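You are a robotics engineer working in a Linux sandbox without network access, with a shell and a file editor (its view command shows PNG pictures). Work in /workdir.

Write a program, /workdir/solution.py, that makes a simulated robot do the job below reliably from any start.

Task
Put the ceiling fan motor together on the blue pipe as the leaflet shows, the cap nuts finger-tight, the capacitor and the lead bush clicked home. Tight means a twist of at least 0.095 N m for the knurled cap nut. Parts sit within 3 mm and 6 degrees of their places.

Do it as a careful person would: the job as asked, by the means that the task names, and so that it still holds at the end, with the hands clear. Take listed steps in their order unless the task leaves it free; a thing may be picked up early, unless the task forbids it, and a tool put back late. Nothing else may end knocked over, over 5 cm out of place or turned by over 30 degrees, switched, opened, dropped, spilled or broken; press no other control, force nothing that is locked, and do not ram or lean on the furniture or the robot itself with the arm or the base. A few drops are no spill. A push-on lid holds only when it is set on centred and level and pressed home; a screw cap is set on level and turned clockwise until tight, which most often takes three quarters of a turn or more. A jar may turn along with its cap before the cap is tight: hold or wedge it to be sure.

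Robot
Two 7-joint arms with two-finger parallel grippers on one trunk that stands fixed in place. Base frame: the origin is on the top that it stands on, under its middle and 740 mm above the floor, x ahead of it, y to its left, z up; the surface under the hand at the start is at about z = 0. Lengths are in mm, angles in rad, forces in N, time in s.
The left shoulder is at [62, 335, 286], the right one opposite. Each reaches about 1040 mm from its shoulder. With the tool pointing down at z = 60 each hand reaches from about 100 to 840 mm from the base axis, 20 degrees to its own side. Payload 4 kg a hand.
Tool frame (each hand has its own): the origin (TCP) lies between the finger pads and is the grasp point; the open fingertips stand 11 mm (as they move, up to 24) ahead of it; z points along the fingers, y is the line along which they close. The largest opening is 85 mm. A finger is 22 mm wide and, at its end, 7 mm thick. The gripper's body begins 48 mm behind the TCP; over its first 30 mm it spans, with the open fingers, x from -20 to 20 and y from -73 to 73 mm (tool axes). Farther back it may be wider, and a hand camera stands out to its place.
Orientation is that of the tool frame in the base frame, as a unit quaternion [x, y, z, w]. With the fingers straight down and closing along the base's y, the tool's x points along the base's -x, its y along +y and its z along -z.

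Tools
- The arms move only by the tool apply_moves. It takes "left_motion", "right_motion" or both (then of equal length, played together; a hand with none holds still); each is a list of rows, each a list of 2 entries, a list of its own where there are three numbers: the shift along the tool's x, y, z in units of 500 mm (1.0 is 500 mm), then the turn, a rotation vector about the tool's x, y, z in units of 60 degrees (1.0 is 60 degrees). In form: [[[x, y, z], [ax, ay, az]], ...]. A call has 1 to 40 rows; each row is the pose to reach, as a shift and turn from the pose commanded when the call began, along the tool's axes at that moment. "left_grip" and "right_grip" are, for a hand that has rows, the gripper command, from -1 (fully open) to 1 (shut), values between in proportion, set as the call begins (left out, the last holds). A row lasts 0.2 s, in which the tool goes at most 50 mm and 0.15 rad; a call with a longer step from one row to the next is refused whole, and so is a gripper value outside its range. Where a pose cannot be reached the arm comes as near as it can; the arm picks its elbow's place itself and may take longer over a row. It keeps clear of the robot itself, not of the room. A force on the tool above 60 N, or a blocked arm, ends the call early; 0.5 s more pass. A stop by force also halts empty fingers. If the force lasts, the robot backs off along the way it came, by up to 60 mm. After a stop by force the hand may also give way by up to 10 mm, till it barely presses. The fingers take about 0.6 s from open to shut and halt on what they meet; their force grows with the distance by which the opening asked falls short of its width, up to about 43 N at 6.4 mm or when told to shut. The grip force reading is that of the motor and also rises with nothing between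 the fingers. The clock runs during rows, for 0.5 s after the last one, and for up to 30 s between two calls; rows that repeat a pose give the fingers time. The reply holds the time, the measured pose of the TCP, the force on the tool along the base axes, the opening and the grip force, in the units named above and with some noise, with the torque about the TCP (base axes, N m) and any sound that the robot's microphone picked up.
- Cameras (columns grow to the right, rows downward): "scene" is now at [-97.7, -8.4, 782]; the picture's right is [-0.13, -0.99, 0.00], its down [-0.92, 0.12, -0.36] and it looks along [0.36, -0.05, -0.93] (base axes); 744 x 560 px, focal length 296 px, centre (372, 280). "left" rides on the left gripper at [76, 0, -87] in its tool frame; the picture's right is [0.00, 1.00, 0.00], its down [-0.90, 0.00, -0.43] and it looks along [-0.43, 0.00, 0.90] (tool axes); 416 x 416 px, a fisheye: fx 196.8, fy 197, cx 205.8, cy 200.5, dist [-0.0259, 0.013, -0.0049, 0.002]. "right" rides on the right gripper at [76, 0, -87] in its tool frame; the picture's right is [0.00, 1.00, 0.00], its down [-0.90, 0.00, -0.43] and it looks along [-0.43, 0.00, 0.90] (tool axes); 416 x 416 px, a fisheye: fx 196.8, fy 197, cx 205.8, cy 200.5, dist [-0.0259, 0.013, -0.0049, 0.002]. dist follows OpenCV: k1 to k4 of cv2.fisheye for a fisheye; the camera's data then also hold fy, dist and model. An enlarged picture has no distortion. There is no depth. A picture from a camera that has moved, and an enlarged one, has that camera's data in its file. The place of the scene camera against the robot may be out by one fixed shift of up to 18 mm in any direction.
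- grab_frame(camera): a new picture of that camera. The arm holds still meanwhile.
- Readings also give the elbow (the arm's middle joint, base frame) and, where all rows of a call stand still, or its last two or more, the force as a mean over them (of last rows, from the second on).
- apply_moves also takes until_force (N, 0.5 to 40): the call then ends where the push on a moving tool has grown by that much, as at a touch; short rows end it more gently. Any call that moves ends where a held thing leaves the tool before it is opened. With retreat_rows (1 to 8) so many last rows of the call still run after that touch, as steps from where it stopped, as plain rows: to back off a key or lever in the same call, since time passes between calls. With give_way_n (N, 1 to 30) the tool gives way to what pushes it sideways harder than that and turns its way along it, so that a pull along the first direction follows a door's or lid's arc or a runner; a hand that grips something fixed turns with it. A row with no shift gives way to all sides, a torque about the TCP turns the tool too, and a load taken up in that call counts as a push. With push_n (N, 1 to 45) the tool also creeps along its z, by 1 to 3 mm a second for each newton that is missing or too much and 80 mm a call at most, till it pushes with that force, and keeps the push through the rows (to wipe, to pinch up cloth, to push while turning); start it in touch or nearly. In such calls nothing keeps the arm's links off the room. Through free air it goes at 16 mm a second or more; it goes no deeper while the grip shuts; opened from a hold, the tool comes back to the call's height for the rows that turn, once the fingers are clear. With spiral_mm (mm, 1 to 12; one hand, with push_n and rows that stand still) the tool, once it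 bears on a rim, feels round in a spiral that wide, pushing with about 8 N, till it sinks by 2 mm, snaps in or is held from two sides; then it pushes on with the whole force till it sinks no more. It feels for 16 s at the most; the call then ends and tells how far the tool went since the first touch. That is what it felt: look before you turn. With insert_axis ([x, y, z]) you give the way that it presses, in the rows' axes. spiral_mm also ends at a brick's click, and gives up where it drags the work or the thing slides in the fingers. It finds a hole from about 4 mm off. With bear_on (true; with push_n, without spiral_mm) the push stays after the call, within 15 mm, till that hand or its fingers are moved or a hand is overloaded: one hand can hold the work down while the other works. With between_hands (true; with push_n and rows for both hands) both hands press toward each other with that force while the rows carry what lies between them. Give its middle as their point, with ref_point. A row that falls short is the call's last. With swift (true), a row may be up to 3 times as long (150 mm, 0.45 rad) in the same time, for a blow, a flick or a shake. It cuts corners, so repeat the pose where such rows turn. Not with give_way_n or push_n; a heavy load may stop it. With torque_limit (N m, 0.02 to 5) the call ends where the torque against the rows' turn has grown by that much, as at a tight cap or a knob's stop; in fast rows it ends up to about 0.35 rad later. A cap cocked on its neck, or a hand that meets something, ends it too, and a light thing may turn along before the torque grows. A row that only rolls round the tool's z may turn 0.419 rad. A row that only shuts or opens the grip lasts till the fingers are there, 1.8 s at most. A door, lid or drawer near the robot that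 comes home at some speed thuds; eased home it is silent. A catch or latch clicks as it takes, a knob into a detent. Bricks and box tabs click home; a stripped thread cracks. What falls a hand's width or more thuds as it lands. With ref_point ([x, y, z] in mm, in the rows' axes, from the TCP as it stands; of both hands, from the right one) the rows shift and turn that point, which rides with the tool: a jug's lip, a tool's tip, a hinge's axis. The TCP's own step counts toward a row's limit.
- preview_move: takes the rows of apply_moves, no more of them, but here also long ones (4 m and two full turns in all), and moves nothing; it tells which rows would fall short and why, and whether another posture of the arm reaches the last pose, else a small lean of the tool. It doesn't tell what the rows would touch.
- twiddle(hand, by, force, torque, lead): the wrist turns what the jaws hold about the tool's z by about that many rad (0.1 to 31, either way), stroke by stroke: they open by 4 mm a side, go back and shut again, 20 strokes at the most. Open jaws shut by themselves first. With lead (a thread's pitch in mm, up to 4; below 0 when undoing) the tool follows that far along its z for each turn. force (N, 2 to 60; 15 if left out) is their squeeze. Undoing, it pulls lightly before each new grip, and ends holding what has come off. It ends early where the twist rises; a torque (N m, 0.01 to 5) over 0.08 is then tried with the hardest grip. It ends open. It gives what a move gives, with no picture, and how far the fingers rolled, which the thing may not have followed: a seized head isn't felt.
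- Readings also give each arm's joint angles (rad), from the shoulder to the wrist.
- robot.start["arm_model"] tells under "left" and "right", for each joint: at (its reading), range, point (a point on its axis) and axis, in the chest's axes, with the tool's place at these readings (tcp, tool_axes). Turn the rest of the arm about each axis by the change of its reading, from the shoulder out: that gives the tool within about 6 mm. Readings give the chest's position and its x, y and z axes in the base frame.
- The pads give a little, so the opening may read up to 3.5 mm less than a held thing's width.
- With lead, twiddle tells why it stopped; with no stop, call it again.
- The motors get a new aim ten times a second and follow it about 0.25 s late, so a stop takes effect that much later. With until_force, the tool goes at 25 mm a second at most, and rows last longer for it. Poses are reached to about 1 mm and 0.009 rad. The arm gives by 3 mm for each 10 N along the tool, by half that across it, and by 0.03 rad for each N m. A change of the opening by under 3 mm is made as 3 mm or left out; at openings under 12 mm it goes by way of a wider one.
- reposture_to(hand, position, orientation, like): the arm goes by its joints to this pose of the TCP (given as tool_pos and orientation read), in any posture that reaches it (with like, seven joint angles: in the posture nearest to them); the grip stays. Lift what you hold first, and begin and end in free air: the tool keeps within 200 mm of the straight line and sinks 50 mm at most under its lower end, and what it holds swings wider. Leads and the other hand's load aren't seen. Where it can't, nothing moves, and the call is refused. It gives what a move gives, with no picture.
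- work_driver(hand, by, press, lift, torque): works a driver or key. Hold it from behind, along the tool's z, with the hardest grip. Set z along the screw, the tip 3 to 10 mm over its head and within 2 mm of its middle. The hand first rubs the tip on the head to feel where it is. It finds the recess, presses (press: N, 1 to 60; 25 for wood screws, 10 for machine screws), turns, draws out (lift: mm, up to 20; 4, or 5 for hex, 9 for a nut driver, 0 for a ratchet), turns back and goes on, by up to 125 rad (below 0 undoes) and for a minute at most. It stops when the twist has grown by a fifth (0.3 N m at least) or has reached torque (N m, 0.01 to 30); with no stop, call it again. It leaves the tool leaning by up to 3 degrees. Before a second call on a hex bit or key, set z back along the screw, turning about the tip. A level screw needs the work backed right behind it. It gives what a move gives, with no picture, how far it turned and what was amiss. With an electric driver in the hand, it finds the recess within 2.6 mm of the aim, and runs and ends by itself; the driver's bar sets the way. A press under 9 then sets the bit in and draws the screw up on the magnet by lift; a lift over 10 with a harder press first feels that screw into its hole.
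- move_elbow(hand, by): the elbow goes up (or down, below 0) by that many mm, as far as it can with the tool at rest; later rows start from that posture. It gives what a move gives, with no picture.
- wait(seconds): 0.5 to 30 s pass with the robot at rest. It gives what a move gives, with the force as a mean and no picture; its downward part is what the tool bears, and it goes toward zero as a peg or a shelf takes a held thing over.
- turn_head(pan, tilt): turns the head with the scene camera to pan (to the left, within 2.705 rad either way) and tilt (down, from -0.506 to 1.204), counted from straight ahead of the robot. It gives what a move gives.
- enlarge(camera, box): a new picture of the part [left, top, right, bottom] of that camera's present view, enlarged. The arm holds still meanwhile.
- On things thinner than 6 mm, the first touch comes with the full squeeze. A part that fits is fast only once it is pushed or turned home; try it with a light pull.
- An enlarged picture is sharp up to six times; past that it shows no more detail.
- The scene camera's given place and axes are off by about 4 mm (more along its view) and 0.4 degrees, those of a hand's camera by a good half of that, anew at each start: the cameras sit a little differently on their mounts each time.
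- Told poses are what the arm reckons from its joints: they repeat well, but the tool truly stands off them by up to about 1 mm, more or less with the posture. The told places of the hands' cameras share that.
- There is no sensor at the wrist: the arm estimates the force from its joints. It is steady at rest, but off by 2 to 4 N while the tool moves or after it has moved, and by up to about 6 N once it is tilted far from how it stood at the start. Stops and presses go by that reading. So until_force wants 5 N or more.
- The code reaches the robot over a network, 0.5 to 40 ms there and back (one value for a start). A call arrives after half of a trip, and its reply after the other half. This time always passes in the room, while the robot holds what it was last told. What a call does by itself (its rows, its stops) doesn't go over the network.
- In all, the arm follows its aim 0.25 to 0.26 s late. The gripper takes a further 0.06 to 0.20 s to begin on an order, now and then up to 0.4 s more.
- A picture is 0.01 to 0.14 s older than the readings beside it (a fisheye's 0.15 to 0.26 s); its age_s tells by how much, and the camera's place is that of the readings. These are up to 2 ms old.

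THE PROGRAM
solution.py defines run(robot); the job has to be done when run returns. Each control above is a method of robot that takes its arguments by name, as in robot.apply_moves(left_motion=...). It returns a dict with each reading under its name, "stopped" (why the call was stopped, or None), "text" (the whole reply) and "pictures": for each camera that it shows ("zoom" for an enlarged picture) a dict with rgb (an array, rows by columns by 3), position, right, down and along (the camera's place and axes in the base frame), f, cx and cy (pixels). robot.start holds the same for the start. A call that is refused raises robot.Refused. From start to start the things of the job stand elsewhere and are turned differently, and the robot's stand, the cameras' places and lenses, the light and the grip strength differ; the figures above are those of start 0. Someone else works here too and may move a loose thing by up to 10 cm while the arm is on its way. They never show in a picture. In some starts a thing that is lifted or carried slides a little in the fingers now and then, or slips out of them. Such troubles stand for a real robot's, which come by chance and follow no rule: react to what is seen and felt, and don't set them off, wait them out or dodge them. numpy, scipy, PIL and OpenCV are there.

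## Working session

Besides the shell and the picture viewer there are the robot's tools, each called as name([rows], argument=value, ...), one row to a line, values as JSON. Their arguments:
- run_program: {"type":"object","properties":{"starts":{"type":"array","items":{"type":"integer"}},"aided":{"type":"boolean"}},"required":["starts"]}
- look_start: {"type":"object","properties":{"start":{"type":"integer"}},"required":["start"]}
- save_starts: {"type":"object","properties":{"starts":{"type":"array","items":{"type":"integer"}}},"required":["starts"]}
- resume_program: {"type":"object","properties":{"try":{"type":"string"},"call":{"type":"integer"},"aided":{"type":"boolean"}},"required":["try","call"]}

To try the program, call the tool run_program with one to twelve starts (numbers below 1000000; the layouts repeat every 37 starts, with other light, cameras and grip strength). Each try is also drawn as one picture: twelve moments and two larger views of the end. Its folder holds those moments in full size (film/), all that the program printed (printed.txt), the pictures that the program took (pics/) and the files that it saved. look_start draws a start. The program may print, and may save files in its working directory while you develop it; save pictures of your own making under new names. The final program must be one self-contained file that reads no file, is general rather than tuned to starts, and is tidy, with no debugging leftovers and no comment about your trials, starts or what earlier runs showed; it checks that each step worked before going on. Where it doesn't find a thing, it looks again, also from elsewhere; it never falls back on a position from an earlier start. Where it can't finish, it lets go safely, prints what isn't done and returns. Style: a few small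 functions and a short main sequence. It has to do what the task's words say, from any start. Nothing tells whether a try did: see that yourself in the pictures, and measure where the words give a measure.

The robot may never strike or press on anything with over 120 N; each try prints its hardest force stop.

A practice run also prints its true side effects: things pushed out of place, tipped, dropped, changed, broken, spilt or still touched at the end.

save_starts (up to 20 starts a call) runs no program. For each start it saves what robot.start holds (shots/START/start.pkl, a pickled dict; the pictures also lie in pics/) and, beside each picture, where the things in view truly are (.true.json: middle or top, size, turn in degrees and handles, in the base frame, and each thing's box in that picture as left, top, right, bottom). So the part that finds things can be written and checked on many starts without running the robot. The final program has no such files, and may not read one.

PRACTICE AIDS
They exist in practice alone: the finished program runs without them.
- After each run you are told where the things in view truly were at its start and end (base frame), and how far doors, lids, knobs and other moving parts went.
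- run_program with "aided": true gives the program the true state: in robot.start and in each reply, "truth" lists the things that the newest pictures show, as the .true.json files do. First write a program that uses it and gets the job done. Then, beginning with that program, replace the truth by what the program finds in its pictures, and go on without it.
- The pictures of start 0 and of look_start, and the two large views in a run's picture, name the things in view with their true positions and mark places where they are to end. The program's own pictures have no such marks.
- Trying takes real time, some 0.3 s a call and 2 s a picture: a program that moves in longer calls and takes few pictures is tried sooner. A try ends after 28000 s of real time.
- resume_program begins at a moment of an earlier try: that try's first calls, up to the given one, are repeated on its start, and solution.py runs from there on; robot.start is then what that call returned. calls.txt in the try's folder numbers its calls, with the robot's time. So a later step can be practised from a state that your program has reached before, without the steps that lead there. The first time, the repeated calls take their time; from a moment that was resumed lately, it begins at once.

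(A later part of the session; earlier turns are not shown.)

```bash
cd /workdir; for s in 59 50 53 43 46 37; do echo "== $s"; grep -E 'TROUBLE|handle|REFUSED' runs/028_start$s/log.txt | sed 's/^ *\([0-9]*\) *[0-9]* */\1 /; s/; the commanded.*//; s/reposture_to was refused//' | cut -c1-110 | awk '{k=$2 $3 $4; if (k!=p) print; p=k}' | head -60; done
```

```text
== 59
68 REFUSED reposture_to it found no way there; nothing moved [-123.7  -30.5  215. ] [2.1 0.6 0.  1.4 0.  1.5 0
70 TROUBLE looking: the arm finds no way there
72 REFUSED reposture_to it found no way there; nothing moved [-143.4   49.7  305. ] [ 2.4  0.1  0.   1.8  0.3 
85 TROUBLE looking: the arm finds no way there
88 handle housing
104 TROUBLE housing: stopped (left hand): the held thing left the tool
156 handle housing
197 handle black bearing
224 REFUSED reposture_to it found no way there; nothing moved [-123.7  -30.5  215. ] [2.1 0.6 0.  1.4 0.  1.5 
226 TROUBLE looking: the arm finds no way there
228 REFUSED reposture_to it found no way there; nothing moved [-143.4   49.7  305. ] [ 2.4  0.1  0.   1.8  0.3
241 TROUBLE looking: the arm finds no way there
244 handle black bearing
244 handle stator
276 handle black bearing
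291 TROUBLE black bearing: the fingers did not get it
325 handle stator
355 handle spacer
379 handle blue bearing
403 handle cover
428 handle washer
484 TROUBLE washer: the arm cannot get there
538 TROUBLE washer: stopped (left hand): the held thing left the tool
568 handle washer
665 TROUBLE washer: it is not there as expected
694 TROUBLE washer: stopped (left hand): the arm was blocked
713 REFUSED reposture_to it found no way there; nothing moved [-123.7  -30.5  215. ] [2.1 0.6 0.  1.4 0.  1.5 
714 TROUBLE looking: the arm finds no way there
719 REFUSED reposture_to it found no way there; nothing moved [ -83.1 -196.9  215. ] [ 2.2  0.5  0.   1.8  1. 
721 TROUBLE looking: the arm finds no way there
724 handle washer
727 TROUBLE looking: stopped (left hand): the arm was blocked
732 TROUBLE Stopped, since no washer was found where it can be taken. Not fitted: washer, washer, nut, nut, nu
== 50
56 handle black bearing
79 handle stator
108 handle spacer
132 handle blue bearing
156 handle cover
181 handle washer
237 TROUBLE washer: the arm cannot get there
259 TROUBLE washer: stopped (left hand): the held thing left the tool
301 handle washer
333 handle nut
417 REFUSED reposture_to it found no way there; nothing moved [-91.1 311.9 215. ] [ 1.9  0.8 -0.   1.   0.2  1
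419 TROUBLE looking: the arm finds no way there
420 REFUSED reposture_to it found no way there; nothing moved [-68.6 364.  310. ] [ 1.9  1.  -0.   0.4  0.3  1
423 TROUBLE nut: the arm finds no way there
424 REFUSED reposture_to it found no way there; nothing moved [-69.2 349.8 305. ] [ 1.9  0.8 -0.   0.7  0.3  1
427 TROUBLE looking: the arm finds no way there
432 REFUSED reposture_to it found no way there; nothing moved [-91.2 311.7 215. ] [ 1.9  0.8 -0.   1.   0.2  1
433 TROUBLE nut: the arm finds no way there
434 REFUSED reposture_to it found no way there; nothing moved [-69.2 349.8 305. ] [ 1.9  0.8 -0.   0.7  0.3  1
435 TROUBLE looking: the arm finds no way there
440 REFUSED reposture_to it found no way there; nothing moved [-91.2 311.7 215. ] [ 1.9  0.8 -0.   1.   0.2  1
441 TROUBLE nut: the arm finds no way there
442 REFUSED reposture_to it found no way there; nothing moved [-69.2 349.8 305. ] [ 1.9  0.8 -0.   0.7  0.3  1
443 TROUBLE looking: the arm finds no way there
448 REFUSED reposture_to it found no way there; nothing moved [-91.2 311.7 215. ] [ 1.9  0.8 -0.   1.   0.2  1
449 TROUBLE nut: the arm finds no way there
450 REFUSED reposture_to it found no way there; nothing moved [-69.2 349.8 305. ] [ 1.9  0.8 -0.   0.7  0.3  1
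451 TROUBLE looking: the arm finds no way there
456 REFUSED reposture_to it found no way there; nothing moved [-91.2 311.7 215. ] [ 1.9  0.8 -0.   1.   0.2  1
457 TROUBLE nut: the arm finds no way there
458 REFUSED reposture_to it found no way there; nothing moved [-69.2 349.8 305. ] [ 1.9  0.8 -0.   0.7  0.3  1
459 TROUBLE looking: the arm finds no way there
464 REFUSED reposture_to it found no way there; nothing moved [-91.2 311.7 215. ] [ 1.9  0.8 -0.   1.   0.2  1
465 TROUBLE nut: the arm finds no way there
466 REFUSED reposture_to it found no way there; nothing moved [-69.2 349.8 305. ] [ 1.9  0.8 -0.   0.7  0.3  1
467 TROUBLE looking: the arm finds no way there
472 REFUSED reposture_to it found no way there; nothing moved [-91.2 311.7 215. ] [ 1.9  0.8 -0.   1.   0.2  1
473 TROUBLE nut: the arm finds no way there
474 REFUSED reposture_to it found no way there; nothing moved [-69.2 349.8 305. ] [ 1.9  0.8 -0.   0.7  0.3  1
475 TROUBLE looking: the arm finds no way there
480 REFUSED reposture_to it found no way there; nothing moved [-91.2 311.7 215. ] [ 1.9  0.8 -0.   1.   0.2  1
481 TROUBLE nut: the arm finds no way there
482 REFUSED reposture_to it found no way there; nothing moved [-69.2 349.8 305. ] [ 1.9  0.8 -0.   0.7  0.3  1
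483 TROUBLE looking: the arm finds no way there
488 REFUSED reposture_to it found no way there; nothing moved [-91.2 311.7 215. ] [ 1.9  0.8 -0.   1.   0.2  1
489 TROUBLE nut: the arm finds no way there
490 REFUSED reposture_to it found no way there; nothing moved [-69.2 349.8 305. ] [ 1.9  0.8 -0.   0.7  0.3  1
491 TROUBLE looking: the arm finds no way there
496 REFUSED reposture_to it found no way there; nothing moved [-91.2 311.7 215. ] [ 1.9  0.8 -0.   1.   0.2  1
497 TROUBLE nut: the arm finds no way there
498 REFUSED reposture_to it found no way there; nothing moved [-69.2 349.8 305. ] [ 1.9  0.8 -0.   0.7  0.3  1
499 TROUBLE looking: the arm finds no way there
504 REFUSED reposture_to it found no way there; nothing moved [-91.2 311.7 215. ] [ 1.9  0.8 -0.   1.   0.2  1
505 TROUBLE nut: the arm finds no way there
506 REFUSED reposture_to it found no way there; nothing moved [-69.2 349.8 305. ] [ 1.9  0.8 -0.   0.7  0.3  1
507 TROUBLE looking: the arm finds no way there
512 REFUSED reposture_to it found no way there; nothing moved [-91.2 311.7 215. ] [ 1.9  0.8 -0.   1.   0.2  1
513 TROUBLE nut: the arm finds no way there
== 53
70 TROUBLE looking: there is no place to look from
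74 handle housing
98 handle nut
119 handle housing
155 handle black bearing
170 TROUBLE black bearing: it slipped out
235 handle stator
252 TROUBLE stator: stopped (right hand): the held thing left the tool
330 REFUSED reposture_to it found no way there; nothing moved [ 86.2 120.3 215. ] [ 1.8  0.8 -0.   1.3  0.5  1
333 TROUBLE looking: the arm finds no way there
415 TROUBLE Stopped, since the stator could not be put in its place. Not fitted: stator, spacer, blue bearing,
== 43
58 handle black bearing
73 TROUBLE black bearing: it slipped out
114 handle stator
141 handle spacer
165 handle blue bearing
189 handle cover
216 handle washer
318 handle nut
341 TROUBLE nut: the thread did not take
376 TROUBLE nut: it is not to be seen in its place
549 TROUBLE Stopped, since the nut could not be put in its place. Not fitted: nut, nut, nut, nut, clip, capaci
== 46
76 handle housing
102 handle spacer
123 handle housing
160 handle black bearing
173 TROUBLE black bearing: it slipped out
213 handle stator
240 handle spacer
264 handle blue bearing
277 TROUBLE blue bearing: it slipped out
318 handle cover
343 handle washer
448 handle nut
583 TROUBLE nut: it did not go down into its place
663 handle nut
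738 handle black bearing
755 handle nut
827 TROUBLE nut: it is not there as expected
875 TROUBLE Stopped, since no nut was found where it can be taken. Not fitted: nut, clip, capacitor, bush
== 37
92 handle housing
120 handle nut
132 TROUBLE nut: it slipped out
147 handle nut
165 TROUBLE nut: the fingers did not get it
194 handle housing
235 handle black bearing
257 TROUBLE black bearing: it slipped out over its place
259 handle stator
286 handle spacer
310 handle blue bearing
334 handle cover
359 handle washer
465 handle nut
568 handle clip
596 handle nut
686 TROUBLE nut: the thread did not take
716 handle nut
833 TROUBLE nut: the arm cannot get there
855 TROUBLE nut: stopped (left hand): the held thing left the tool
878 TROUBLE nut: the arm cannot get there
1042 handle clip
1066 handle capacitor
1082 REFUSED reposture_to it found no way there; nothing moved [190.6 -61.3 221.4] [ 1.8  0.8  0.   1.5  0.7  
1118 handle bush
```

```bash
cd /workdir; /tmp/L 028_start43 318 440 175 | grep -v 'fit locate' | cut -c1-185
```

```text
318 fit is_seated q 0.68 x -0.55 -0.03 0.57 [392.1 -0.9 87.2 | tilt 0.0 yaw 44.7] TRUTH fibre washer [391.0, -2.0, 89.0] foot 87.0 tilt 0 yaw -135.0
318 seated washer True 2.2 TRUE [391.0, -2.0, 89.0] foot 87.0 tilt 0 
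318 handle nut
318 look_into [225.6 231.9  18. ] 
319 . repos r  [208.4 203.7 215.2] F [ 2.3  0.9 -1.4] gap 25.8  
320 . apply r {'right_grip': -1.0} [208.4 203.7 215.3] F [ 2.1  1.1 -1.1] gap 84.7  
321 sight right nut [225.8 231.0 0.0 | tilt 0.0 yaw 0.0] tool [225.8 231.0 27.7 | tilt 0.0 yaw 75.0]
322 . repos r  [226.1 230.9 217.6] F [ 0.8 -0.3 -0.9] gap 84.7  
324 . apply r {'right_grip': 0.4} [226.1 230.9 217.6] F [ 0.9 -0.3 -1. ] gap 25.8  
325 . apply r  [225.  230.7  87.5] F [2.4 0.6 0.3] gap 25.8  
327 . apply r  [225.1 231.4  78.1] F [ 2.   0.7 -0.7] gap 25.8  
328 . apply r {'until_force': 8} [225.9 231.5  27.4] F [ 1.4  2.  -0.6] gap 25.8  
329 . apply r {'right_grip': 1.0} [225.8 231.4  27.1] F [ 1.5  2.  -0.3] gap 13.7  
330 . apply r  [225.8 231.2  87.9] F [ 0.7  1.2 -2.1] gap 13.7  
331 . apply r  [225.6 230.8 217.1] F [ 1.5  1.1 -0.9] gap 13.7  
331 put right nut [ -0.5   0.9   0.  389.2]
332 . repos r  [374.  -91.4 217.1] F [ 1.6  1.1 -1.7] gap 13.7  
333 . apply r  [373.2 -91.9 150.3] F [ 1.2 -0.1 -1.5] gap 13.7  
334 fit measure q 0.57 x -0.52 -0.13 -0.08 [372.6 -91.1 123.3 | tilt 0.3 yaw -119.8] TRUTH rled cap nut [372.0, -92.0, 131.0] foot 123.0 tilt 0 yaw -5.0
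334 fit measure q 0.60 x -0.12 -0.31 -0.77 [373.1 -91.2 124.0 | tilt 0.3 yaw -119.8] TRUTH rled cap nut [372.0, -92.0, 131.0] foot 123.0 tilt 0 yaw -5.0
334 fit measure q 0.48 x -1.80 -0.10 -0.22 -0.005 [371.7 -90.2 120.4 | tilt 0.6 yaw -119.8] TRUTH rled cap nut [372.0, -92.0, 131.0] foot 123.0 tilt 0 yaw -5.0
334 fit measure q 0.25 x 0.44 -0.05 0.06 0.001 [373.3 -91.8 117.1 | tilt 0.2 yaw -119.8] TRUTH rled cap nut [372.0, -92.0, 131.0] foot 123.0 tilt 0 yaw -5.0
334 fit measure q 0.23 x -0.45 -0.01 -0.06 -0.002 [372.6 -91.2 114.3 | tilt 0.4 yaw -119.8] TRUTH rled cap nut [372.0, -92.0, 131.0] foot 123.0 tilt 0 yaw -5.0
335 fit misplacement q 0.83 x 0.14 -0.50 -0.00 -0.008 [335.8 -54.2 38.0 | tilt 0.0 yaw -90.4] TRUTH aled bearing [336.0, -54.0, 49.0] foot 44.0 tilt 0 yaw 61.0
336 . apply r  [ 389.  -108.8  149.7] F [ 0.   2.5 -1.1] gap 13.7  
337 . apply r  [ 389.4 -107.6  129.2] F [1.2 1.4 0. ] gap 13.7  
338 . apply r {'until_force': 7.0} [ 389.2 -108.   124.6] F [ 3.1  0.5 -1.4] gap 13.7 stopped in row 5 (right hand): the force on the tool changed by as much as was asked; the
339 . apply r  [ 390.8 -108.4  124.7] F [ 2.5 -0.3  7.2] gap 13.7  
340 . apply r {'until_force': 8} [ 389.1 -108.2  128.3] F [ 2.6 -0.1 -1.5] gap 13.7  
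341 . apply r  [ 389.9 -108.3  216.8] F [ 2.2  1.1 -1.9] gap 13.7  
341 TROUBLE nut: the thread did not take
342 . wait  
342 put right nut [  0.5  -0.9   0.  389.2]
343 . repos r  [ 404.2 -122.3  217.1] F [ 0.1  0.1 -1.7] gap 13.3  
344 . apply r  [ 404.5 -122.5  149.8] F [ 0.2 -0.1 -0.6] gap 13.3  
345 fit measure q 0.78 x -0.09 0.09 0.00 -0.001 [405.0 -122.8 122.7 | tilt 0.2 yaw 60.3] TRUTH rled cap nut [404.0, -123.0, 130.0] foot 123.0 tilt 0 yaw 145.0
346 fit misplacement q 0.32 x -0.93 0.99 -0.01 0.001 [334.8 -52.8 38.0 | tilt 0.0 yaw -89.9] TRUTH aled bearing [336.0, -55.0, 49.0] foot 44.0 tilt 0 yaw 60.0
346 fit misplacement q 0.27 x 1.41 -0.98 0.01 0.009 [340.1 -54.7 38.0 | tilt 0.0 yaw -89.4] TRUTH aled bearing [336.0, -55.0, 49.0] foot 44.0 tilt 0 yaw 60.0
346 fit misplacement q 0.32 x -0.97 -0.20 -0.00 -0.025 [336.2 -51.3 38.0 | tilt 0.0 yaw -91.4] TRUTH aled bearing [336.0, -55.0, 49.0] foot 44.0 tilt 0 yaw 60.0
346 fit misplacement q 0.28 x 0.84 -1.13 0.01 -0.006 [335.0 -52.3 38.0 | tilt 0.0 yaw -90.3] TRUTH aled bearing [336.0, -55.0, 49.0] foot 44.0 tilt 0 yaw 60.0
346 fit misplacement q 0.83 x 1.31 -1.82 0.02 -0.010 [334.0 -55.6 38.0 | tilt 0.0 yaw -90.5] TRUTH aled bearing [336.0, -55.0, 49.0] foot 44.0 tilt 0 yaw 60.0
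347 . apply r  [ 387.4 -109.   151.2] F [ 3.5 -0.2 -1.4] gap 13.3  
348 . apply r  [ 386.6 -109.1  128.2] F [ 2.  -0.5 -0.1] gap 13.3  
349 . apply r {'until_force': 7.0} [ 386.8 -109.9  123. ] F [2.4 0.4 0.3] gap 13.3 stopped in row 4 (right hand): the force on the tool changed by as much as was asked; the co
350 . apply r  [ 387.1 -109.9  122.6] F [ 1.6 -0.6  6.3] gap 12.9  
351 . apply r {'until_force': 8} [ 386.5 -110.4  122.6] F [ 4.   0.7 -6.6] gap 12.9  
352 . twidd r {'by': 25} [ 384.5 -113.3  120.1] F [1.1 1.2 0. ] gap 20.1  
353 . apply r {'until_force': 7.0} [ 384.2 -112.9  121. ] F [ 2.2  0.8 -0.2] gap 20.1  
354 . twidd r {'by': 25} [ 383.1 -113.2  117.4] F [ 3.1  0.7 -1.3] gap 20.1  
355 . apply r {'until_force': 7.0} [ 382.9 -113.   118.6] F [ 2.5  0.8 -2.1] gap 20.1  
356 . twidd r {'by': 25} [ 383.9 -113.   117.7] F [ 1.4 -0.7 -0.4] gap 20.1 the twist at the wrist rose to the torque asked for 
357 . apply r {'right_grip': 0.4} [ 383.9 -113.   117.7] F [ 1.4 -0.7 -0.4] gap 25.8  
358 . apply r  [ 383.7 -112.8  167.7] F [ 3.   1.2 -2.7] gap 25.8  
359 . apply r  [ 383.9 -113.3  214.3] F [ 3.5  1.  -1.7] gap 25.8  
359 confirm right nut 
360 fit is_seated q 0.62 x -2.42 -2.90 0.85 [384.5 -112.4 90.9 | tilt 0.0 yaw 59.5] TRUTH rled cap nut [383.0, -113.0, 97.0] foot 90.0 tilt 0 yaw 129.0
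360 fit is_seated q 0.08 x 0.16 -0.40 -0.24 [389.1 -109.9 89.8 | tilt 0.0 yaw 59.5] TRUTH rled cap nut [383.0, -113.0, 97.0] foot 90.0 tilt 0 yaw 129.0
360 fit is_seated q 0.05 x -0.20 -0.16 0.12 [386.7 -107.6 90.1 | tilt 0.0 yaw 59.5] TRUTH rled cap nut [383.0, -113.0, 97.0] foot 90.0 tilt 0 yaw 129.0
360 fit is_seated q 0.60 x -0.82 -2.70 -0.19 [384.1 -112.2 89.8 | tilt 0.0 yaw 59.5] TRUTH rled cap nut [383.0, -113.0, 97.0] foot 90.0 tilt 0 yaw 129.0
360 fit is_seated q 0.63 x -2.23 -1.04 1.40 [384.7 -112.5 91.4 | tilt 0.0 yaw 59.5] TRUTH rled cap nut [383.0, -113.0, 97.0] foot 90.0 tilt 0 yaw 129.0
360 seated nut False 5.3 TRUE [383.0, -113.0, 97.0] foot 90.0 tilt 0 
361 . repos r  [ 380.6 -118.1  214.7] F [ 1.3  1.9 -1.7] gap 25.8  
362 . apply r {'right_grip': -1.0} [ 380.6 -118.1  214.4] F [ 1.1  1.9 -1.6] gap 85.1  
363 fit is_seated q 0.30 x -1.24 -0.47 1.06 [385.7 -109.9 91.1 | tilt 0.0 yaw 59.5] TRUTH rled cap nut [383.0, -113.0, 97.0] foot 90.0 tilt 0 yaw 129.0
363 fit is_seated q 0.13 x -0.97 -0.03 0.70 [387.9 -109.5 90.7 | tilt 0.0 yaw 59.5] TRUTH rled cap nut [383.0, -113.0, 97.0] foot 90.0 tilt 0 yaw 129.0
363 fit is_seated q 0.22 x -0.52 -1.51 1.66 [386.4 -109.0 91.7 | tilt 0.0 yaw 59.5] TRUTH rled cap nut [383.0, -113.0, 97.0] foot 90.0 tilt 0 yaw 129.0
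363 fit is_seated q 0.75 x 0.06 -1.86 1.83 [385.0 -111.3 91.8 | tilt 0.0 yaw 59.5] TRUTH rled cap nut [383.0, -113.0, 97.0] foot 90.0 tilt 0 yaw 129.0
363 fit is_seated q 0.68 x -2.00 -0.15 1.34 [384.9 -111.6 91.4 | tilt 0.0 yaw 59.5] TRUTH rled cap nut [383.0, -113.0, 97.0] foot 90.0 tilt 0 yaw 129.0
363 seated nut False 5.3 TRUE [383.0, -113.0, 97.0] foot 90.0 tilt 0 
364 . repos r  [ 396.2 -115.1  215.2] F [ 1.7  0.1 -2.3] gap 85.1  
365 fit is_seated q 0.78 x -2.52 -2.92 -0.46 [384.4 -112.4 89.6 | tilt 0.0 yaw 59.5] TRUTH rled cap nut [383.0, -113.0, 97.0] foot 90.0 tilt 0 yaw 129.0
365 fit is_seated q 0.08 x -0.41 -0.52 -0.07 [388.5 -110.0 89.9 | tilt 0.0 yaw 59.5] TRUTH rled cap nut [383.0, -113.0, 97.0] foot 90.0 tilt 0 yaw 129.0
365 fit is_seated q 0.08 x -0.22 -0.39 -0.01 [386.7 -107.8 90.0 | tilt 0.0 yaw 59.5] TRUTH rled cap nut [383.0, -113.0, 97.0] foot 90.0 tilt 0 yaw 129.0
365 fit is_seated q 0.82 x -1.00 -2.65 0.62 [383.9 -112.1 90.6 | tilt 0.0 yaw 59.5] TRUTH rled cap nut [383.0, -113.0, 97.0] foot 90.0 tilt 0 yaw 129.0
365 fit is_seated q 0.83 x -2.24 -1.15 -1.14 [384.7 -112.6 88.9 | tilt 0.0 yaw 59.5] TRUTH rled cap nut [383.0, -113.0, 97.0] foot 90.0 tilt 0 yaw 129.0
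365 seated nut False 5.3 TRUE [383.0, -113.0, 97.0] foot 90.0 tilt 0 
366 . repos r  [ 392.7 -100.9  215.4] F [ 1.   0.  -1.3] gap 85.1  
366 survey
367 . repos r  [ 329.9 -329.9  339.9] F [ 0.9  2.2 -0.9] gap 85.1  
368 . repos r  [ 549.8 -329.4  620.2] F [-0.7 -0.4 -3.1] gap 85.1  
376 TROUBLE nut: it is not to be seen in its place
376 look_into [ 280.2 -173.8   18. ] 
377 . repos l  [329.7 329.4 340.2] F [ 1.2  1.  -0.7] gap 26.2  
378 . repos l  [ 243.2 -174.8  214.5] F [-0.5  0.3  0. ] gap 26.2  
379 . apply l {'left_grip': -1.0} [ 243.3 -174.8  214.7] F [-0.5  0.3  0.1] gap 85.1  
380 look_into [219.9 -55.9  18. ] 
381 . repos l  [252.8 -56.7 215.4] F [-1.2  0.2  0.1] gap 85.1  
382 look_into [ 280.4 -176.1   18. ] 
383 . repos l  [ 297.8 -148.2  214.8] F [-1.9  2.1  0.9] gap 85.1  
384 look_into [220.9 -56.2  18. ] 
385 . repos l  [239.1 -24.5 214.9] F [-1.6 -0.8 -2.7] gap 85.1  
386 look_into [ 280.7 -175.3   18. ] 
387 . repos l  [ 243.6 -175.9  214.7] F [-1.7  1.9  1.3] gap 85.1  
388 look_into [219.8 -55.7  18. ] 
389 . repos l  [201.3 -24.  215.2] F [-0.3 -0.1 -2.1] gap 85.1  
392 . repos l  [252.8 -56.9 214.3] F [-2.2  1.9  0. ] gap 85.1  
394 . repos l  [239.6 -22.7 214.9] F [-2.3  0.9 -1.2] gap 85.1  
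395 tumbled nut [220.7 -56.1 0.0 | tilt 0.0 yaw 0.0] -> [220.7 -56.0 0.0 | tilt 0.0 yaw 0.0] axis [  0.   0. 100.] 0.9 TRUE [220.0, -56.0, 8.0] foot 0.0 tilt 0
395 look_into [ 279.9 -175.1   18. ] 
396 . repos l  [ 312.  -193.1  215.1] F [-1.7  1.  -0.3] gap 85.1  
399 . repos l  [ 280.9 -142.4  214.6] F [-0.9  1.3 -1.7] gap 85.1  
401 . repos l  [ 241.9 -175.7  215.2] F [-3.5  2.4  1.3] gap 85.1  
402 tumbled nut [280.7 -175.2 0.0 | tilt 0.0 yaw 0.0] -> [280.6 -175.4 0.0 | tilt 0.0 yaw 0.0] axis [  0.   0. 100.] 0.9 TRUE [280.0, -175.0, 8.0] foot 0.0 tilt 0
402 sight left nut [280.6 -175.4 0.0 | tilt 0.0 yaw 0.0] tool [280.6 -175.4 27.7 | tilt 0.0 yaw -135.0]
403 . repos l  [ 280.9 -175.1  217.5] F [-2.7  2.  -0.1] gap 85.1  
405 . apply l {'left_grip': 0.4} [ 280.6 -175.7  217.7] F [-2.   1.2  1. ] gap 25.5  
406 . apply l  [ 281.  -175.    87.6] F [-2.2  2.4  2.2] gap 25.5  
408 . apply l  [ 281.1 -174.7   77.8] F [-1.   0.2  0.1] gap 25.5  
409 . apply l {'until_force': 8} [ 281.  -175.9   27. ] F [-0.9 -0.2  2.1] gap 25.5  
410 . apply l {'left_grip': 1.0} [ 280.9 -175.8   28.2] F [-0.8  0.2  0.3] gap 13.7  
411 . apply l  [ 280.7 -175.6   88.1] F [-2.1  1.3 -2.3] gap 13.7  
412 . apply l  [ 281.2 -175.2  218. ] F [ 0.   1.2 -1.1] gap 13.7  
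412 put left nut [  1.   -0.    0.  389.2]
413 . repos l  [404.6 -91.9 218.4] F [-2.   1.1  1.1] gap 13.7  
414 . apply l  [404.4 -91.8 150.9] F [-2.2  1.2  1.2] gap 13.7  
415 fit measure q 0.62 x -1.12 -0.05 -0.14 -0.001 [405.5 -90.7 122.8 | tilt 0.1 yaw 0.0] TRUTH rled cap nut [404.0, -91.0, 130.0] foot 123.0 tilt 0 yaw 132.0
416 fit misplacement q 0.35 x 0.30 -1.30 -0.00 -0.021 [336.0 -55.0 38.0 | tilt 0.0 yaw -91.1] TRUTH aled bearing [334.0, -56.0, 49.0] foot 44.0 tilt 0 yaw 58.0
416 fit misplacement q 0.15 x 0.41 1.45 0.01 0.041 [339.1 -52.3 38.0 | tilt 0.0 yaw -87.6] TRUTH aled bearing [334.0, -56.0, 49.0] foot 44.0 tilt 0 yaw 58.0
416 fit misplacement q 0.18 x 1.21 -0.24 0.00 0.020 [338.4 -51.4 38.0 | tilt 0.0 yaw -88.8] TRUTH aled bearing [334.0, -56.0, 49.0] foot 44.0 tilt 0 yaw 58.0
416 fit misplacement q 0.32 x 0.14 -1.80 -0.01 -0.034 [334.3 -52.9 38.0 | tilt 0.0 yaw -91.9] TRUTH aled bearing [334.0, -56.0, 49.0] foot 44.0 tilt 0 yaw 58.0
416 fit misplacement q 0.37 x 0.19 -0.60 -0.00 -0.009 [332.9 -54.3 38.0 | tilt 0.0 yaw -90.4] TRUTH aled bearing [334.0, -56.0, 49.0] foot 44.0 tilt 0 yaw 58.0
416 fit misplacement q 0.37 x 0.42 -0.15 0.00 0.006 [334.6 -56.5 38.0 | tilt 0.0 yaw -89.6] TRUTH aled bearing [334.0, -56.0, 49.0] foot 44.0 tilt 0 yaw 58.0
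416 fit misplacement q 0.37 x -1.46 0.82 -0.00 -0.014 [335.7 -55.5 38.0 | tilt 0.0 yaw -90.8] TRUTH aled bearing [334.0, -56.0, 49.0] foot 44.0 tilt 0 yaw 58.0
417 . apply l  [ 387.  -110.6  151.1] F [-2.1 -1.  -1.6] gap 13.7  
418 . apply l  [ 387.4 -110.2  132.8] F [-2.7  1.2  6.7] gap 13.7  
419 . apply l {'until_force': 7.0} [ 387.4 -110.2  132.8] F [-1.3  1.6  4.3] gap 13.7 stopped in row 3 (left hand): the force on the tool changed by as much as was asked; the 
420 fit measure q 0.62 x 0.65 -0.07 0.11 -0.001 [388.1 -109.5 104.6 | tilt 0.4 yaw -1.0] TRUTH rled cap nut [387.0, -110.0, 112.0] foot 105.0 tilt 1 yaw 131.0
421 . apply l  [ 387.1 -110.   218. ] F [-2.7  0.1 -1.3] gap 13.7  
421 TROUBLE nut: it did not go down into its place
422 . wait  
422 put left nut [ -1.    0.    0.  389.2]
423 . repos l  [ 374.7 -121.6  218.4] F [-0.6  1.6  0.4] gap 13.7  
424 . apply l  [ 374.8 -121.8  150.3] F [-2.3  0.1  0.3] gap 13.7  
425 fit measure q 0.77 x 1.15 -0.16 0.16 0.001 [374.5 -121.8 122.1 | tilt 0.3 yaw 179.8] TRUTH rled cap nut [374.0, -121.0, 130.0] foot 122.0 tilt 2 yaw -48.0
426 fit misplacement q 0.27 x 0.72 -2.21 0.01 -0.030 [336.4 -56.0 38.0 | tilt 0.0 yaw -91.7] TRUTH aled bearing [334.0, -56.0, 49.0] foot 44.0 tilt 0 yaw 58.0
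426 fit misplacement q 0.25 x 1.37 -0.76 -0.00 0.012 [340.1 -54.5 38.0 | tilt 0.0 yaw -89.2] TRUTH aled bearing [334.0, -56.0, 49.0] foot 44.0 tilt 0 yaw 58.0
426 fit misplacement q 0.22 x 0.04 0.44 -0.00 0.011 [337.2 -50.7 38.0 | tilt 0.0 yaw -89.3] TRUTH aled bearing [334.0, -56.0, 49.0] foot 44.0 tilt 0 yaw 58.0
426 fit misplacement q 0.30 x 0.90 0.42 -0.01 0.028 [335.1 -50.7 38.0 | tilt 0.0 yaw -88.3] TRUTH aled bearing [334.0, -56.0, 49.0] foot 44.0 tilt 0 yaw 58.0
426 fit misplacement q 0.42 x 0.36 -0.90 0.00 -0.011 [333.1 -54.6 38.0 | tilt 0.0 yaw -90.6] TRUTH aled bearing [334.0, -56.0, 49.0] foot 44.0 tilt 0 yaw 58.0
426 fit misplacement q 0.30 x 0.83 -1.03 -0.00 -0.004 [335.0 -57.4 38.0 | tilt 0.0 yaw -90.2] TRUTH aled bearing [334.0, -56.0, 49.0] foot 44.0 tilt 0 yaw 58.0
426 fit misplacement q 0.28 x -1.03 -0.06 0.00 -0.024 [336.2 -56.4 38.0 | tilt 0.0 yaw -91.3] TRUTH aled bearing [334.0, -56.0, 49.0] foot 44.0 tilt 0 yaw 58.0
427 . apply l  [ 386.1 -108.6  151.1] F [-3.   0.  -1.5] gap 13.7  
428 . apply l  [ 387.2 -108.4  132.5] F [-0.2  1.9  6.6] gap 13.7  
429 . apply l {'until_force': 7.0} [ 387.2 -108.4  132.5] F [-0.2  0.6  3.4] gap 13.7 stopped in row 4 (left hand): the force on the tool changed by as much as was asked; the 
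430 fit measure q 0.70 x -0.22 0.00 -0.05 0.001 [386.9 -108.6 104.3 | tilt 0.6 yaw 179.3] TRUTH rled cap nut [387.0, -108.0, 112.0] foot 105.0 tilt 0 yaw -49.0
431 . apply l  [ 387.7 -107.4  218.8] F [-1.8  1.1 -0.9] gap 13.7  
431 TROUBLE nut: it did not go down into its place
432 . wait  
432 put left nut [ -0.5  -0.9   0.  389.2]
433 . repos l  [ 367.5 -102.2  218.4] F [-1.3 -0.8 -0.1] gap 13.7  
434 . apply l  [ 368.1 -101.1  150.8] F [-2.4  0.4  0.9] gap 13.7  
435 fit measure q 0.77 x -0.30 -0.15 -0.03 -0.001 [367.5 -100.7 122.6 | tilt 0.2 yaw 119.9] TRUTH rled cap nut [368.0, -101.0, 130.0] foot 123.0 tilt 1 yaw -108.0
436 fit misplacement q 0.33 x -0.66 1.15 0.01 0.011 [335.0 -52.6 38.0 | tilt 0.0 yaw -89.3] TRUTH aled bearing [334.0, -56.0, 49.0] foot 44.0 tilt 0 yaw 58.0
436 fit misplacement q 0.28 x -0.78 0.18 0.00 -0.013 [337.9 -53.6 38.0 | tilt 0.0 yaw -90.7] TRUTH aled bearing [334.0, -56.0, 49.0] foot 44.0 tilt 0 yaw 58.0
436 fit misplacement q 0.28 x -0.75 0.01 0.01 -0.016 [336.4 -51.1 38.0 | tilt 0.0 yaw -90.9] TRUTH aled bearing [334.0, -56.0, 49.0] foot 44.0 tilt 0 yaw 58.0
436 fit misplacement q 0.33 x -1.30 0.47 0.01 -0.018 [332.9 -50.7 38.0 | tilt 0.0 yaw -91.0] TRUTH aled bearing [334.0, -56.0, 49.0] foot 44.0 tilt 0 yaw 58.0
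436 fit misplacement q 0.33 x -2.06 0.19 0.02 -0.042 [330.6 -53.6 38.0 | tilt 0.0 yaw -92.3] TRUTH aled bearing [334.0, -56.0, 49.0] foot 44.0 tilt 0 yaw 58.0
436 fit misplacement q 0.30 x 0.15 -0.50 -0.00 -0.007 [334.4 -56.8 38.0 | tilt 0.0 yaw -90.4] TRUTH aled bearing [334.0, -56.0, 49.0] foot 44.0 tilt 0 yaw 58.0
436 fit misplacement q 0.27 x -0.69 1.30 0.01 0.014 [336.5 -55.0 38.0 | tilt 0.0 yaw -89.1] TRUTH aled bearing [334.0, -56.0, 49.0] foot 44.0 tilt 0 yaw 58.0
437 . apply l  [ 389.6 -106.5  151.1] F [-3.1  1.3 -0.2] gap 13.7  
438 . apply l  [ 390.1 -105.2  131.4] F [-0.9  0.5  3. ] gap 13.7  
439 . apply l {'until_force': 7.0} [ 390.6 -105.1  131.2] F [-2.   1.6  0.2] gap 13.7 stopped in row 4 (left hand): the force on the tool changed by as much as was asked; the 
440 fit measure q 0.77 x -0.57 -0.02 -0.08 [389.9 -104.6 103.1 | tilt 0.3 yaw 120.8] TRUTH rled cap nut [390.0, -104.0, 111.0] foot 103.0 tilt 0 yaw -107.0
```

```bash
cd /workdir; /tmp/L 028_start46 560 700 175 | grep -v 'fit locate\|fit is_seated' | cut -c1-185
```

```text
560 . apply r {'right_grip': 0.26} [309.2 -81.1  28.3] F [ 1.2 -0.5  0.6] gap 31.9  
561 . apply r  [310.  -81.4 211.4] F [ 1.3  0.4 -1.2] gap 31.9  
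561 look_into [303.1 -77.5  18. ] 
562 . repos r  [330.9 -94.1 215.2] F [ 0.9 -0.4 -1.1] gap 31.9  
563 . apply r {'right_grip': -1.0} [330.9 -94.1 215.2] F [ 0.9 -0.5 -1.2] gap 85.1  
564 sight right nut [303.6 -77.2 0.0 | tilt 0.0 yaw 0.0] tool [303.6 -77.2 27.7 | tilt 0.0 yaw 150.0]
565 . apply r  [303.3 -77.6 217.5] F [0.5 0.7 0.2] gap 85.1  
567 . apply r {'right_grip': 0.4} [303.2 -77.4 217.3] F [0.4 0.7 0.2] gap 25.5  
568 . apply r  [303.6 -77.5  87.7] F [-0.6 -0.5 -0.2] gap 25.5  
570 . apply r  [303.9 -77.5  78. ] F [0.4 0.  1.8] gap 25.5  
571 . apply r {'until_force': 8} [303.9 -78.1  27.7] F [0.2 1.2 0. ] gap 25.5  
572 . apply r {'right_grip': 1.0} [303.9 -78.1  27.8] F [-0.1  2.6 -1. ] gap 12.8  
573 . apply r  [303.8 -78.1  87.3] F [ 0.8  0.9 -0.3] gap 12.8  
574 . apply r  [303.1 -78.2 218. ] F [ 1.6  0.2 -0.8] gap 12.3  
574 put right nut [ -0.3   1.    0.  438.7]
575 . repos r  [422.7 132.6 217.5] F [0.3 1.3 0. ] gap 12.3  
576 . apply r  [422.7 133.7 150.8] F [2.4 0.9 1. ] gap 12.3  
577 fit measure q 0.22 x -0.42 -0.00 -0.06 [422.6 133.8 123.1 | tilt 0.2 yaw -105.4] TRUTH rled cap nut [423.0, 134.0, 125.0] foot 117.0 tilt 2 yaw 67.0
577 fit measure q 0.70 x 0.41 -0.16 4.44 -0.006 [423.1 134.4 118.6 | tilt 0.4 yaw -105.4] TRUTH rled cap nut [423.0, 134.0, 125.0] foot 117.0 tilt 2 yaw 67.0
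577 fit measure q 0.75 x 1.22 -0.15 0.19 0.001 0.002 [423.7 135.0 119.8 | tilt 0.3 yaw -105.4] TRUTH rled cap nut [423.0, 134.0, 125.0] foot 117.0 tilt 2 yaw 67.0
577 fit measure q 0.70 x -0.59 -0.11 -0.09 0.001 -0.001 [422.4 133.7 117.1 | tilt 0.2 yaw -105.4] TRUTH rled cap nut [423.0, 134.0, 125.0] foot 117.0 tilt 2 yaw 67.0
577 fit measure q 0.58 x -1.91 -0.08 -0.22 0.001 -0.012 [421.4 132.6 114.2 | tilt 0.7 yaw -105.4] TRUTH rled cap nut [423.0, 134.0, 125.0] foot 117.0 tilt 2 yaw 67.0
578 fit misplacement q 0.22 x -0.18 -0.07 0.00 0.002 [384.6 95.8 38.0 | tilt 0.0 yaw -90.4] TRUTH otor housing [384.0, 96.0, 68.0] foot 38.0 tilt 0 yaw -88.0
578 fit misplacement q 0.35 x -0.99 -0.17 0.01 0.018 [386.8 95.7 38.0 | tilt 0.0 yaw -89.5] TRUTH otor housing [384.0, 96.0, 68.0] foot 38.0 tilt 0 yaw -88.0
578 fit misplacement q 0.27 x 0.01 1.14 -0.00 0.024 [386.3 99.6 38.0 | tilt 0.0 yaw -89.2] TRUTH otor housing [384.0, 96.0, 68.0] foot 38.0 tilt 0 yaw -88.0
578 fit misplacement q 0.73 x -0.70 -0.41 0.00 0.006 [382.6 98.1 38.0 | tilt 0.0 yaw -90.2] TRUTH otor housing [384.0, 96.0, 68.0] foot 38.0 tilt 0 yaw -88.0
579 . apply r  [435.3 149.5 154. ] F [ 0.2 -0.3 -0.4] gap 12.3  
580 . apply r  [435.1 150.5 133. ] F [0.3 0.7 0.7] gap 12.3  
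581 . apply r {'until_force': 7.0} [435.2 150.3 129.3] F [-0.8 -1.5  6.5] gap 12.3  
582 fit measure q 0.58 x 0.87 -0.13 0.15 [436.7 152.1 98.2 | tilt 0.2 yaw -105.1] TRUTH rled cap nut [435.0, 151.0, 103.0] foot 96.0 tilt 0 yaw 67.0
582 fit measure q 0.57 x -0.09 -0.17 1.58 -0.005 [436.0 151.4 96.7 | tilt 0.5 yaw -105.1] TRUTH rled cap nut [435.0, 151.0, 103.0] foot 96.0 tilt 0 yaw 67.0
582 fit measure q 0.53 x -0.98 -0.06 -0.13 -0.002 [435.5 150.7 95.4 | tilt 0.3 yaw -105.1] TRUTH rled cap nut [435.0, 151.0, 103.0] foot 96.0 tilt 0 yaw 67.0
582 fit measure q 0.17 x -1.63 0.09 -0.20 -0.001 -0.007 [435.1 150.1 92.5 | tilt 0.6 yaw -105.1] TRUTH rled cap nut [435.0, 151.0, 103.0] foot 96.0 tilt 0 yaw 67.0
582 fit measure q 0.28 x 1.06 -0.03 0.13 0.005 [437.0 152.2 89.2 | tilt 0.2 yaw -105.1] TRUTH fibre washer [435.0, 151.0, 89.0] foot 87.0 tilt 0 yaw -140.0
583 . apply r  [435.5 150.1 216.3] F [-0.3 -0.1  0. ] gap 12.3  
583 TROUBLE nut: it did not go down into its place
584 . wait  
584 put right nut [  0.5   0.9   0.  438.7]
585 . repos r  [439.1 124.5 221.2] F [0.5 1.1 2. ] gap 12.3  
586 . apply r  [438.2 124.6 154.2] F [0.8 0.1 1.5] gap 12.3  
587 fit measure q 0.50 x 0.16 0.11 0.03 [438.0 127.2 123.0 | tilt 0.2 yaw -60.3] TRUTH rled cap nut [438.0, 126.0, 128.0] foot 120.0 tilt 5 yaw 112.0
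587 fit measure q 0.55 x -0.46 0.11 1.77 -0.054 [438.0 126.1 121.3 | tilt 3.2 yaw -60.2] TRUTH rled cap nut [438.0, 126.0, 128.0] foot 120.0 tilt 5 yaw 112.0
587 fit measure q 0.62 x -1.32 0.09 -0.14 -0.005 [438.0 125.6 120.2 | tilt 0.4 yaw -60.3] TRUTH rled cap nut [438.0, 126.0, 128.0] foot 120.0 tilt 5 yaw 112.0
587 fit measure q 0.17 x 0.08 0.03 0.01 [437.9 127.1 117.1 | tilt 0.1 yaw -60.3] TRUTH rled cap nut [438.0, 126.0, 128.0] foot 120.0 tilt 5 yaw 112.0
587 fit measure q 0.23 x -0.33 -0.04 -0.04 -0.001 [437.8 126.6 114.1 | tilt 0.2 yaw -60.3] TRUTH rled cap nut [438.0, 126.0, 128.0] foot 120.0 tilt 5 yaw 112.0
588 fit misplacement q 0.78 x -0.99 0.22 0.00 0.026 [383.8 96.1 38.0 | tilt 0.0 yaw -89.0] TRUTH otor housing [383.0, 95.0, 68.0] foot 38.0 tilt 0 yaw -89.0
589 . apply r  [437.1 147.8 154. ] F [ 2.4  0.5 -1.2] gap 12.3  
590 . apply r  [436.1 147.6 132.6] F [-0.7  0.7  1.4] gap 12.3  
591 . apply r {'until_force': 7.0} [436.7 148.4 130.3] F [ 2.6  0.1 -1.7] gap 12.3 stopped in row 3 (right hand): the force on the tool changed by as much as was asked; the co
592 fit measure q 0.65 x -0.17 0.01 0.01 -0.002 [436.4 150.8 99.2 | tilt 0.2 yaw -58.9] TRUTH rled cap nut [436.0, 149.0, 104.0] foot 96.0 tilt 0 yaw 113.0
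593 . apply r  [436.4 148.3 222.1] F [-0.3  0.1  1.1] gap 12.3  
593 TROUBLE nut: it did not go down into its place
594 . wait  
594 put right nut [  1.    0.3   0.  438.7]
595 . repos r  [456.  131.6 221.2] F [0.6 1.3 0.2] gap 12.3  
596 . apply r  [456.1 131.5 153.9] F [ 0.6  0.8 -0.1] gap 12.3  
597 fit measure q 0.25 x 0.37 0.04 0.06 [454.0 133.4 122.7 | tilt 0.1 yaw -15.4] TRUTH rled cap nut [455.0, 132.0, 127.0] foot 120.0 tilt 0 yaw 157.0
597 fit measure q 0.50 x -0.33 0.43 1.01 -0.040 [455.0 132.9 121.8 | tilt 2.3 yaw -15.4] TRUTH rled cap nut [455.0, 132.0, 127.0] foot 120.0 tilt 0 yaw 157.0
597 fit measure q 0.37 x -0.99 -0.02 -0.13 -0.002 [454.9 132.4 119.9 | tilt 0.2 yaw -15.4] TRUTH rled cap nut [455.0, 132.0, 127.0] foot 120.0 tilt 0 yaw 157.0
597 fit measure q 0.12 x -0.25 -0.02 -0.03 -0.001 [454.4 132.9 116.8 | tilt 0.1 yaw -15.4] TRUTH rled cap nut [455.0, 132.0, 127.0] foot 120.0 tilt 0 yaw 157.0
597 fit measure q 0.13 x -0.01 0.03 -0.01 [454.3 133.1 113.8 | tilt 0.1 yaw -15.4] TRUTH rled cap nut [455.0, 132.0, 127.0] foot 120.0 tilt 0 yaw 157.0
598 fit misplacement q 0.87 x -0.72 0.21 0.00 0.020 [384.1 96.1 38.0 | tilt 0.0 yaw -89.4] TRUTH otor housing [384.0, 95.0, 68.0] foot 38.0 tilt 0 yaw -89.0
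599 . apply r  [438.9 148.7 153.8] F [1.3 0.2 0.3] gap 12.3  
600 . apply r  [438.8 148.7 133.7] F [0.  0.4 1.6] gap 12.3  
601 . apply r {'until_force': 7.0} [438.4 148.3 130.8] F [0.  1.4 1.8] gap 12.3 stopped in row 5 (right hand): the force on the tool changed by as much as was asked; the comma
602 fit measure q 0.25 x 0.77 0.08 0.11 [436.0 150.5 99.6 | tilt 0.2 yaw -14.4] TRUTH rled cap nut [437.0, 149.0, 103.0] foot 96.0 tilt 0 yaw 159.0
602 fit measure q 0.40 x -0.62 0.09 3.03 -0.093 [437.6 149.0 96.7 | tilt 5.3 yaw -14.3] TRUTH rled cap nut [437.0, 149.0, 103.0] foot 96.0 tilt 0 yaw 159.0
602 fit measure q 0.42 x -0.33 -0.01 -0.04 -0.001 [436.8 149.7 96.7 | tilt 0.2 yaw -14.4] TRUTH rled cap nut [437.0, 149.0, 103.0] foot 96.0 tilt 0 yaw 159.0
602 fit measure q 0.25 x -1.95 -0.03 -0.25 -0.007 [438.0 148.5 93.9 | tilt 0.4 yaw -14.4] TRUTH rled cap nut [437.0, 149.0, 103.0] foot 96.0 tilt 0 yaw 159.0
602 fit measure q 0.23 x 0.14 -0.05 0.00 0.001 [436.4 150.0 90.7 | tilt 0.2 yaw -14.4] TRUTH fibre washer [436.0, 149.0, 89.0] foot 87.0 tilt 0 yaw -139.0
603 . apply r  [437.8 147.8 130.6] F [-2.8 -2.4  6.4] gap 12.3  
604 . apply r {'until_force': 8} [437.8 147.7 130.6] F [-1.4 -0.4 -0.1] gap 12.3 stopped in row 7 (right hand): the force on the tool changed by as much as was asked; the comm
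605 . twidd r {'by': 25} [439.  150.4 133.6] F [0.1 2.4 1.3] gap 0.0 the grip shut on nothing 
606 . apply r  [438.8 150.1 224. ] F [ 0.2  0.  -1.6] gap 0.0  
606 TROUBLE nut: it did not run down tight
607 . wait  
607 survey
608 . repos r  [ 330.  -330.6  340.1] F [0.5 2.8 0.2] gap 0.0  
609 . repos r  [ 550.  -330.2  620.2] F [-0.8  1.9 -2.2] gap 0.0  
617 look_into [510.9 171.9  18. ] 
618 . repos l  [329.6 330.2 339.6] F [ 0.6  0.6 -0.2] gap 57.6  
619 . repos l  [482.1 188.8 214. ] F [1.3 0.8 0.2] gap 57.6  
620 . apply l {'left_grip': -1.0} [482.  188.5 215.2] F [ 0.1  1.2 -0.2] gap 85.1  
621 look_into [443.  152.5 104.6] 
622 . repos l  [379.8 189.2 215.1] F [0.2 0.5 0.1] gap 85.1  
625 . repos l  [443.5 160.8 214.5] F [-1.1  1.  -0.6] gap 85.1  
627 . repos l  [443.3 294.7 215. ] F [ 0.2 -0.5  0.1] gap 85.1  
628 tumbled nut [443.0 152.5 86.6 | tilt 0.0 yaw 0.0] -> [436.8 149.5 93.5 | tilt 0.0 yaw 23.5] axis [  0.   0. 100.] 0.5 TRUE [437.0, 149.0, 101.0] foot 94.0 tilt 0
628 sight left nut [436.8 149.5 93.5 | tilt 0.0 yaw 23.5] tool [436.8 149.5 121.2 | tilt 0.0 yaw -141.5]
629 . repos l  [437.  148.9 217.6] F [0.9 0.7 0.3] gap 85.1  
631 . apply l {'left_grip': 0.4} [437.1 149.2 217.6] F [0.7 0.9 0.4] gap 26.0  
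632 . apply l  [436.3 149.6 180.8] F [ 0.1  0.2 -0.4] gap 26.0  
634 . apply l  [438.2 150.  170.8] F [ 0.8  0.3 -0.5] gap 26.0  
635 . apply l {'until_force': 8} [438.1 149.7 121.8] F [-0.6  1.3 -0.2] gap 26.0  
636 . apply l {'left_grip': 1.0} [438.  149.9 121.9] F [-0.2  1.4  0.1] gap 12.8  
637 . apply l  [438.8 149.1 182.3] F [ 0.2  0.  -1.2] gap 0.0 stopped in row 5 (left hand): the held thing left the tool 
638 . apply l  [438.7 149.2 218.7] F [ 0.3 -0.2 -0.1] gap 0.0  
638 TROUBLE nut: it slipped out
639 . wait  
639 survey
640 . repos l  [329.7 329.8 340. ] F [ 0.5  0.2 -0.8] gap 0.0  
641 . repos l  [549.8 329.7 619.5] F [ 0.   0.1 -1.9] gap 0.0  
649 look_into [522.7  62.1  18. ] 
650 . repos l  [329.5 330.3 339.7] F [ 0.3  0.6 -0.6] gap 0.0  
651 . repos l  [494.7  79.6 216. ] F [ 0.2 -0.8 -1.3] gap 0.0  
652 . apply l {'left_grip': -1.0} [494.5  79.6 215.7] F [ 0.6  0.3 -1.1] gap 85.1  
653 survey
654 . repos l  [331.  329.7 340. ] F [ 0.6  1.3 -1.2] gap 85.1  
655 . repos l  [550.3 329.4 620. ] F [ 1.6 -0.5 -1.1] gap 85.1  
663 handle nut
663 look_into [522.4  62.1  18. ] 
664 . repos l  [330.1 329.4 340.2] F [1.1 0.6 0. ] gap 85.1  
665 . repos l  [523.4  25.5 215.8] F [-0.6  0.3 -1. ] gap 85.1  
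666 look_into [384.8  95.9  85. ]
667 . repos l  [384.8  95.9 214.7] F [-0.7  0.5 -1.3] gap 85.1  
668 search 
668 handle nut
668 look_into [361.9 227.6  18. ] 
669 . repos l  [390.6 244.3 214.9] F [ 0.4 -0.1 -0.2] gap 85.1  
670 look_into [535.4 113.5  18. ] 
671 . repos l  [567.3 132.6 215.4] F [-0.3  0.9 -0.2] gap 85.1  
672 survey
673 . repos l  [329.5 330.2 339.7] F [ 0.5  0.9 -0.3] gap 85.1  
674 . repos l  [549.5 330.3 620.4] F [ 0.7  0.3 -1.2] gap 85.1  
682 handle nut
682 look_into [522.7  62.1  18. ] 
683 . repos l  [329.3 330.7 340.2] F [-0.7  0.1 -0.2] gap 85.1  
684 . repos l  [ 425.7 -104.8  215.7] F [ 0.1 -0.1  0. ] gap 85.1  
685 look_into [384.8  95.9  85. ]
686 . repos l  [384.7  97.3 215.8] F [-0.2  0.6  0.1] gap 85.1  
687 search 
687 look_into [127.5 367.3   5. ]
688 . repos l  [166.  346.1 214.5] F [ 0.1 -0.1  0. ] gap 85.1  
689 look_into [457.5 127.3   5. ]
690 . repos l  [558.9 301.9 215.7] F [-0.6 -0.4 -0.3] gap 85.1  
691 look_into [197.5 567.3   5. ]
692 . repos l  [166.1 568.1 215.2] F [ 0.4  0.8 -0.1] gap 85.1  
693 look_into [ 127.5 -362.7    5. ]
694 . repos l  [330.  119.8 340.1] F [ 0.7  1.1 -0.1] gap 85.1  
695 . repos l  [ 198.9 -321.3  214.7] F [-0.6  0.2  0. ] gap 85.1  
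696 look_into [717.5 347.3   5. ]
697 . repos l  [329.9 120.2 340.1] F [ 0.2  1.  -0.8] gap 85.1  
698 . repos l  [691.2 362.6 215.1] F [ 0.   1.  -0.4] gap 85.1  
699 look_into [ 467.5 -102.7    5. ]
700 . repos l  [329.5 119.5 340.3] F [ 1.5  1.2 -0.7] gap 85.1  
```

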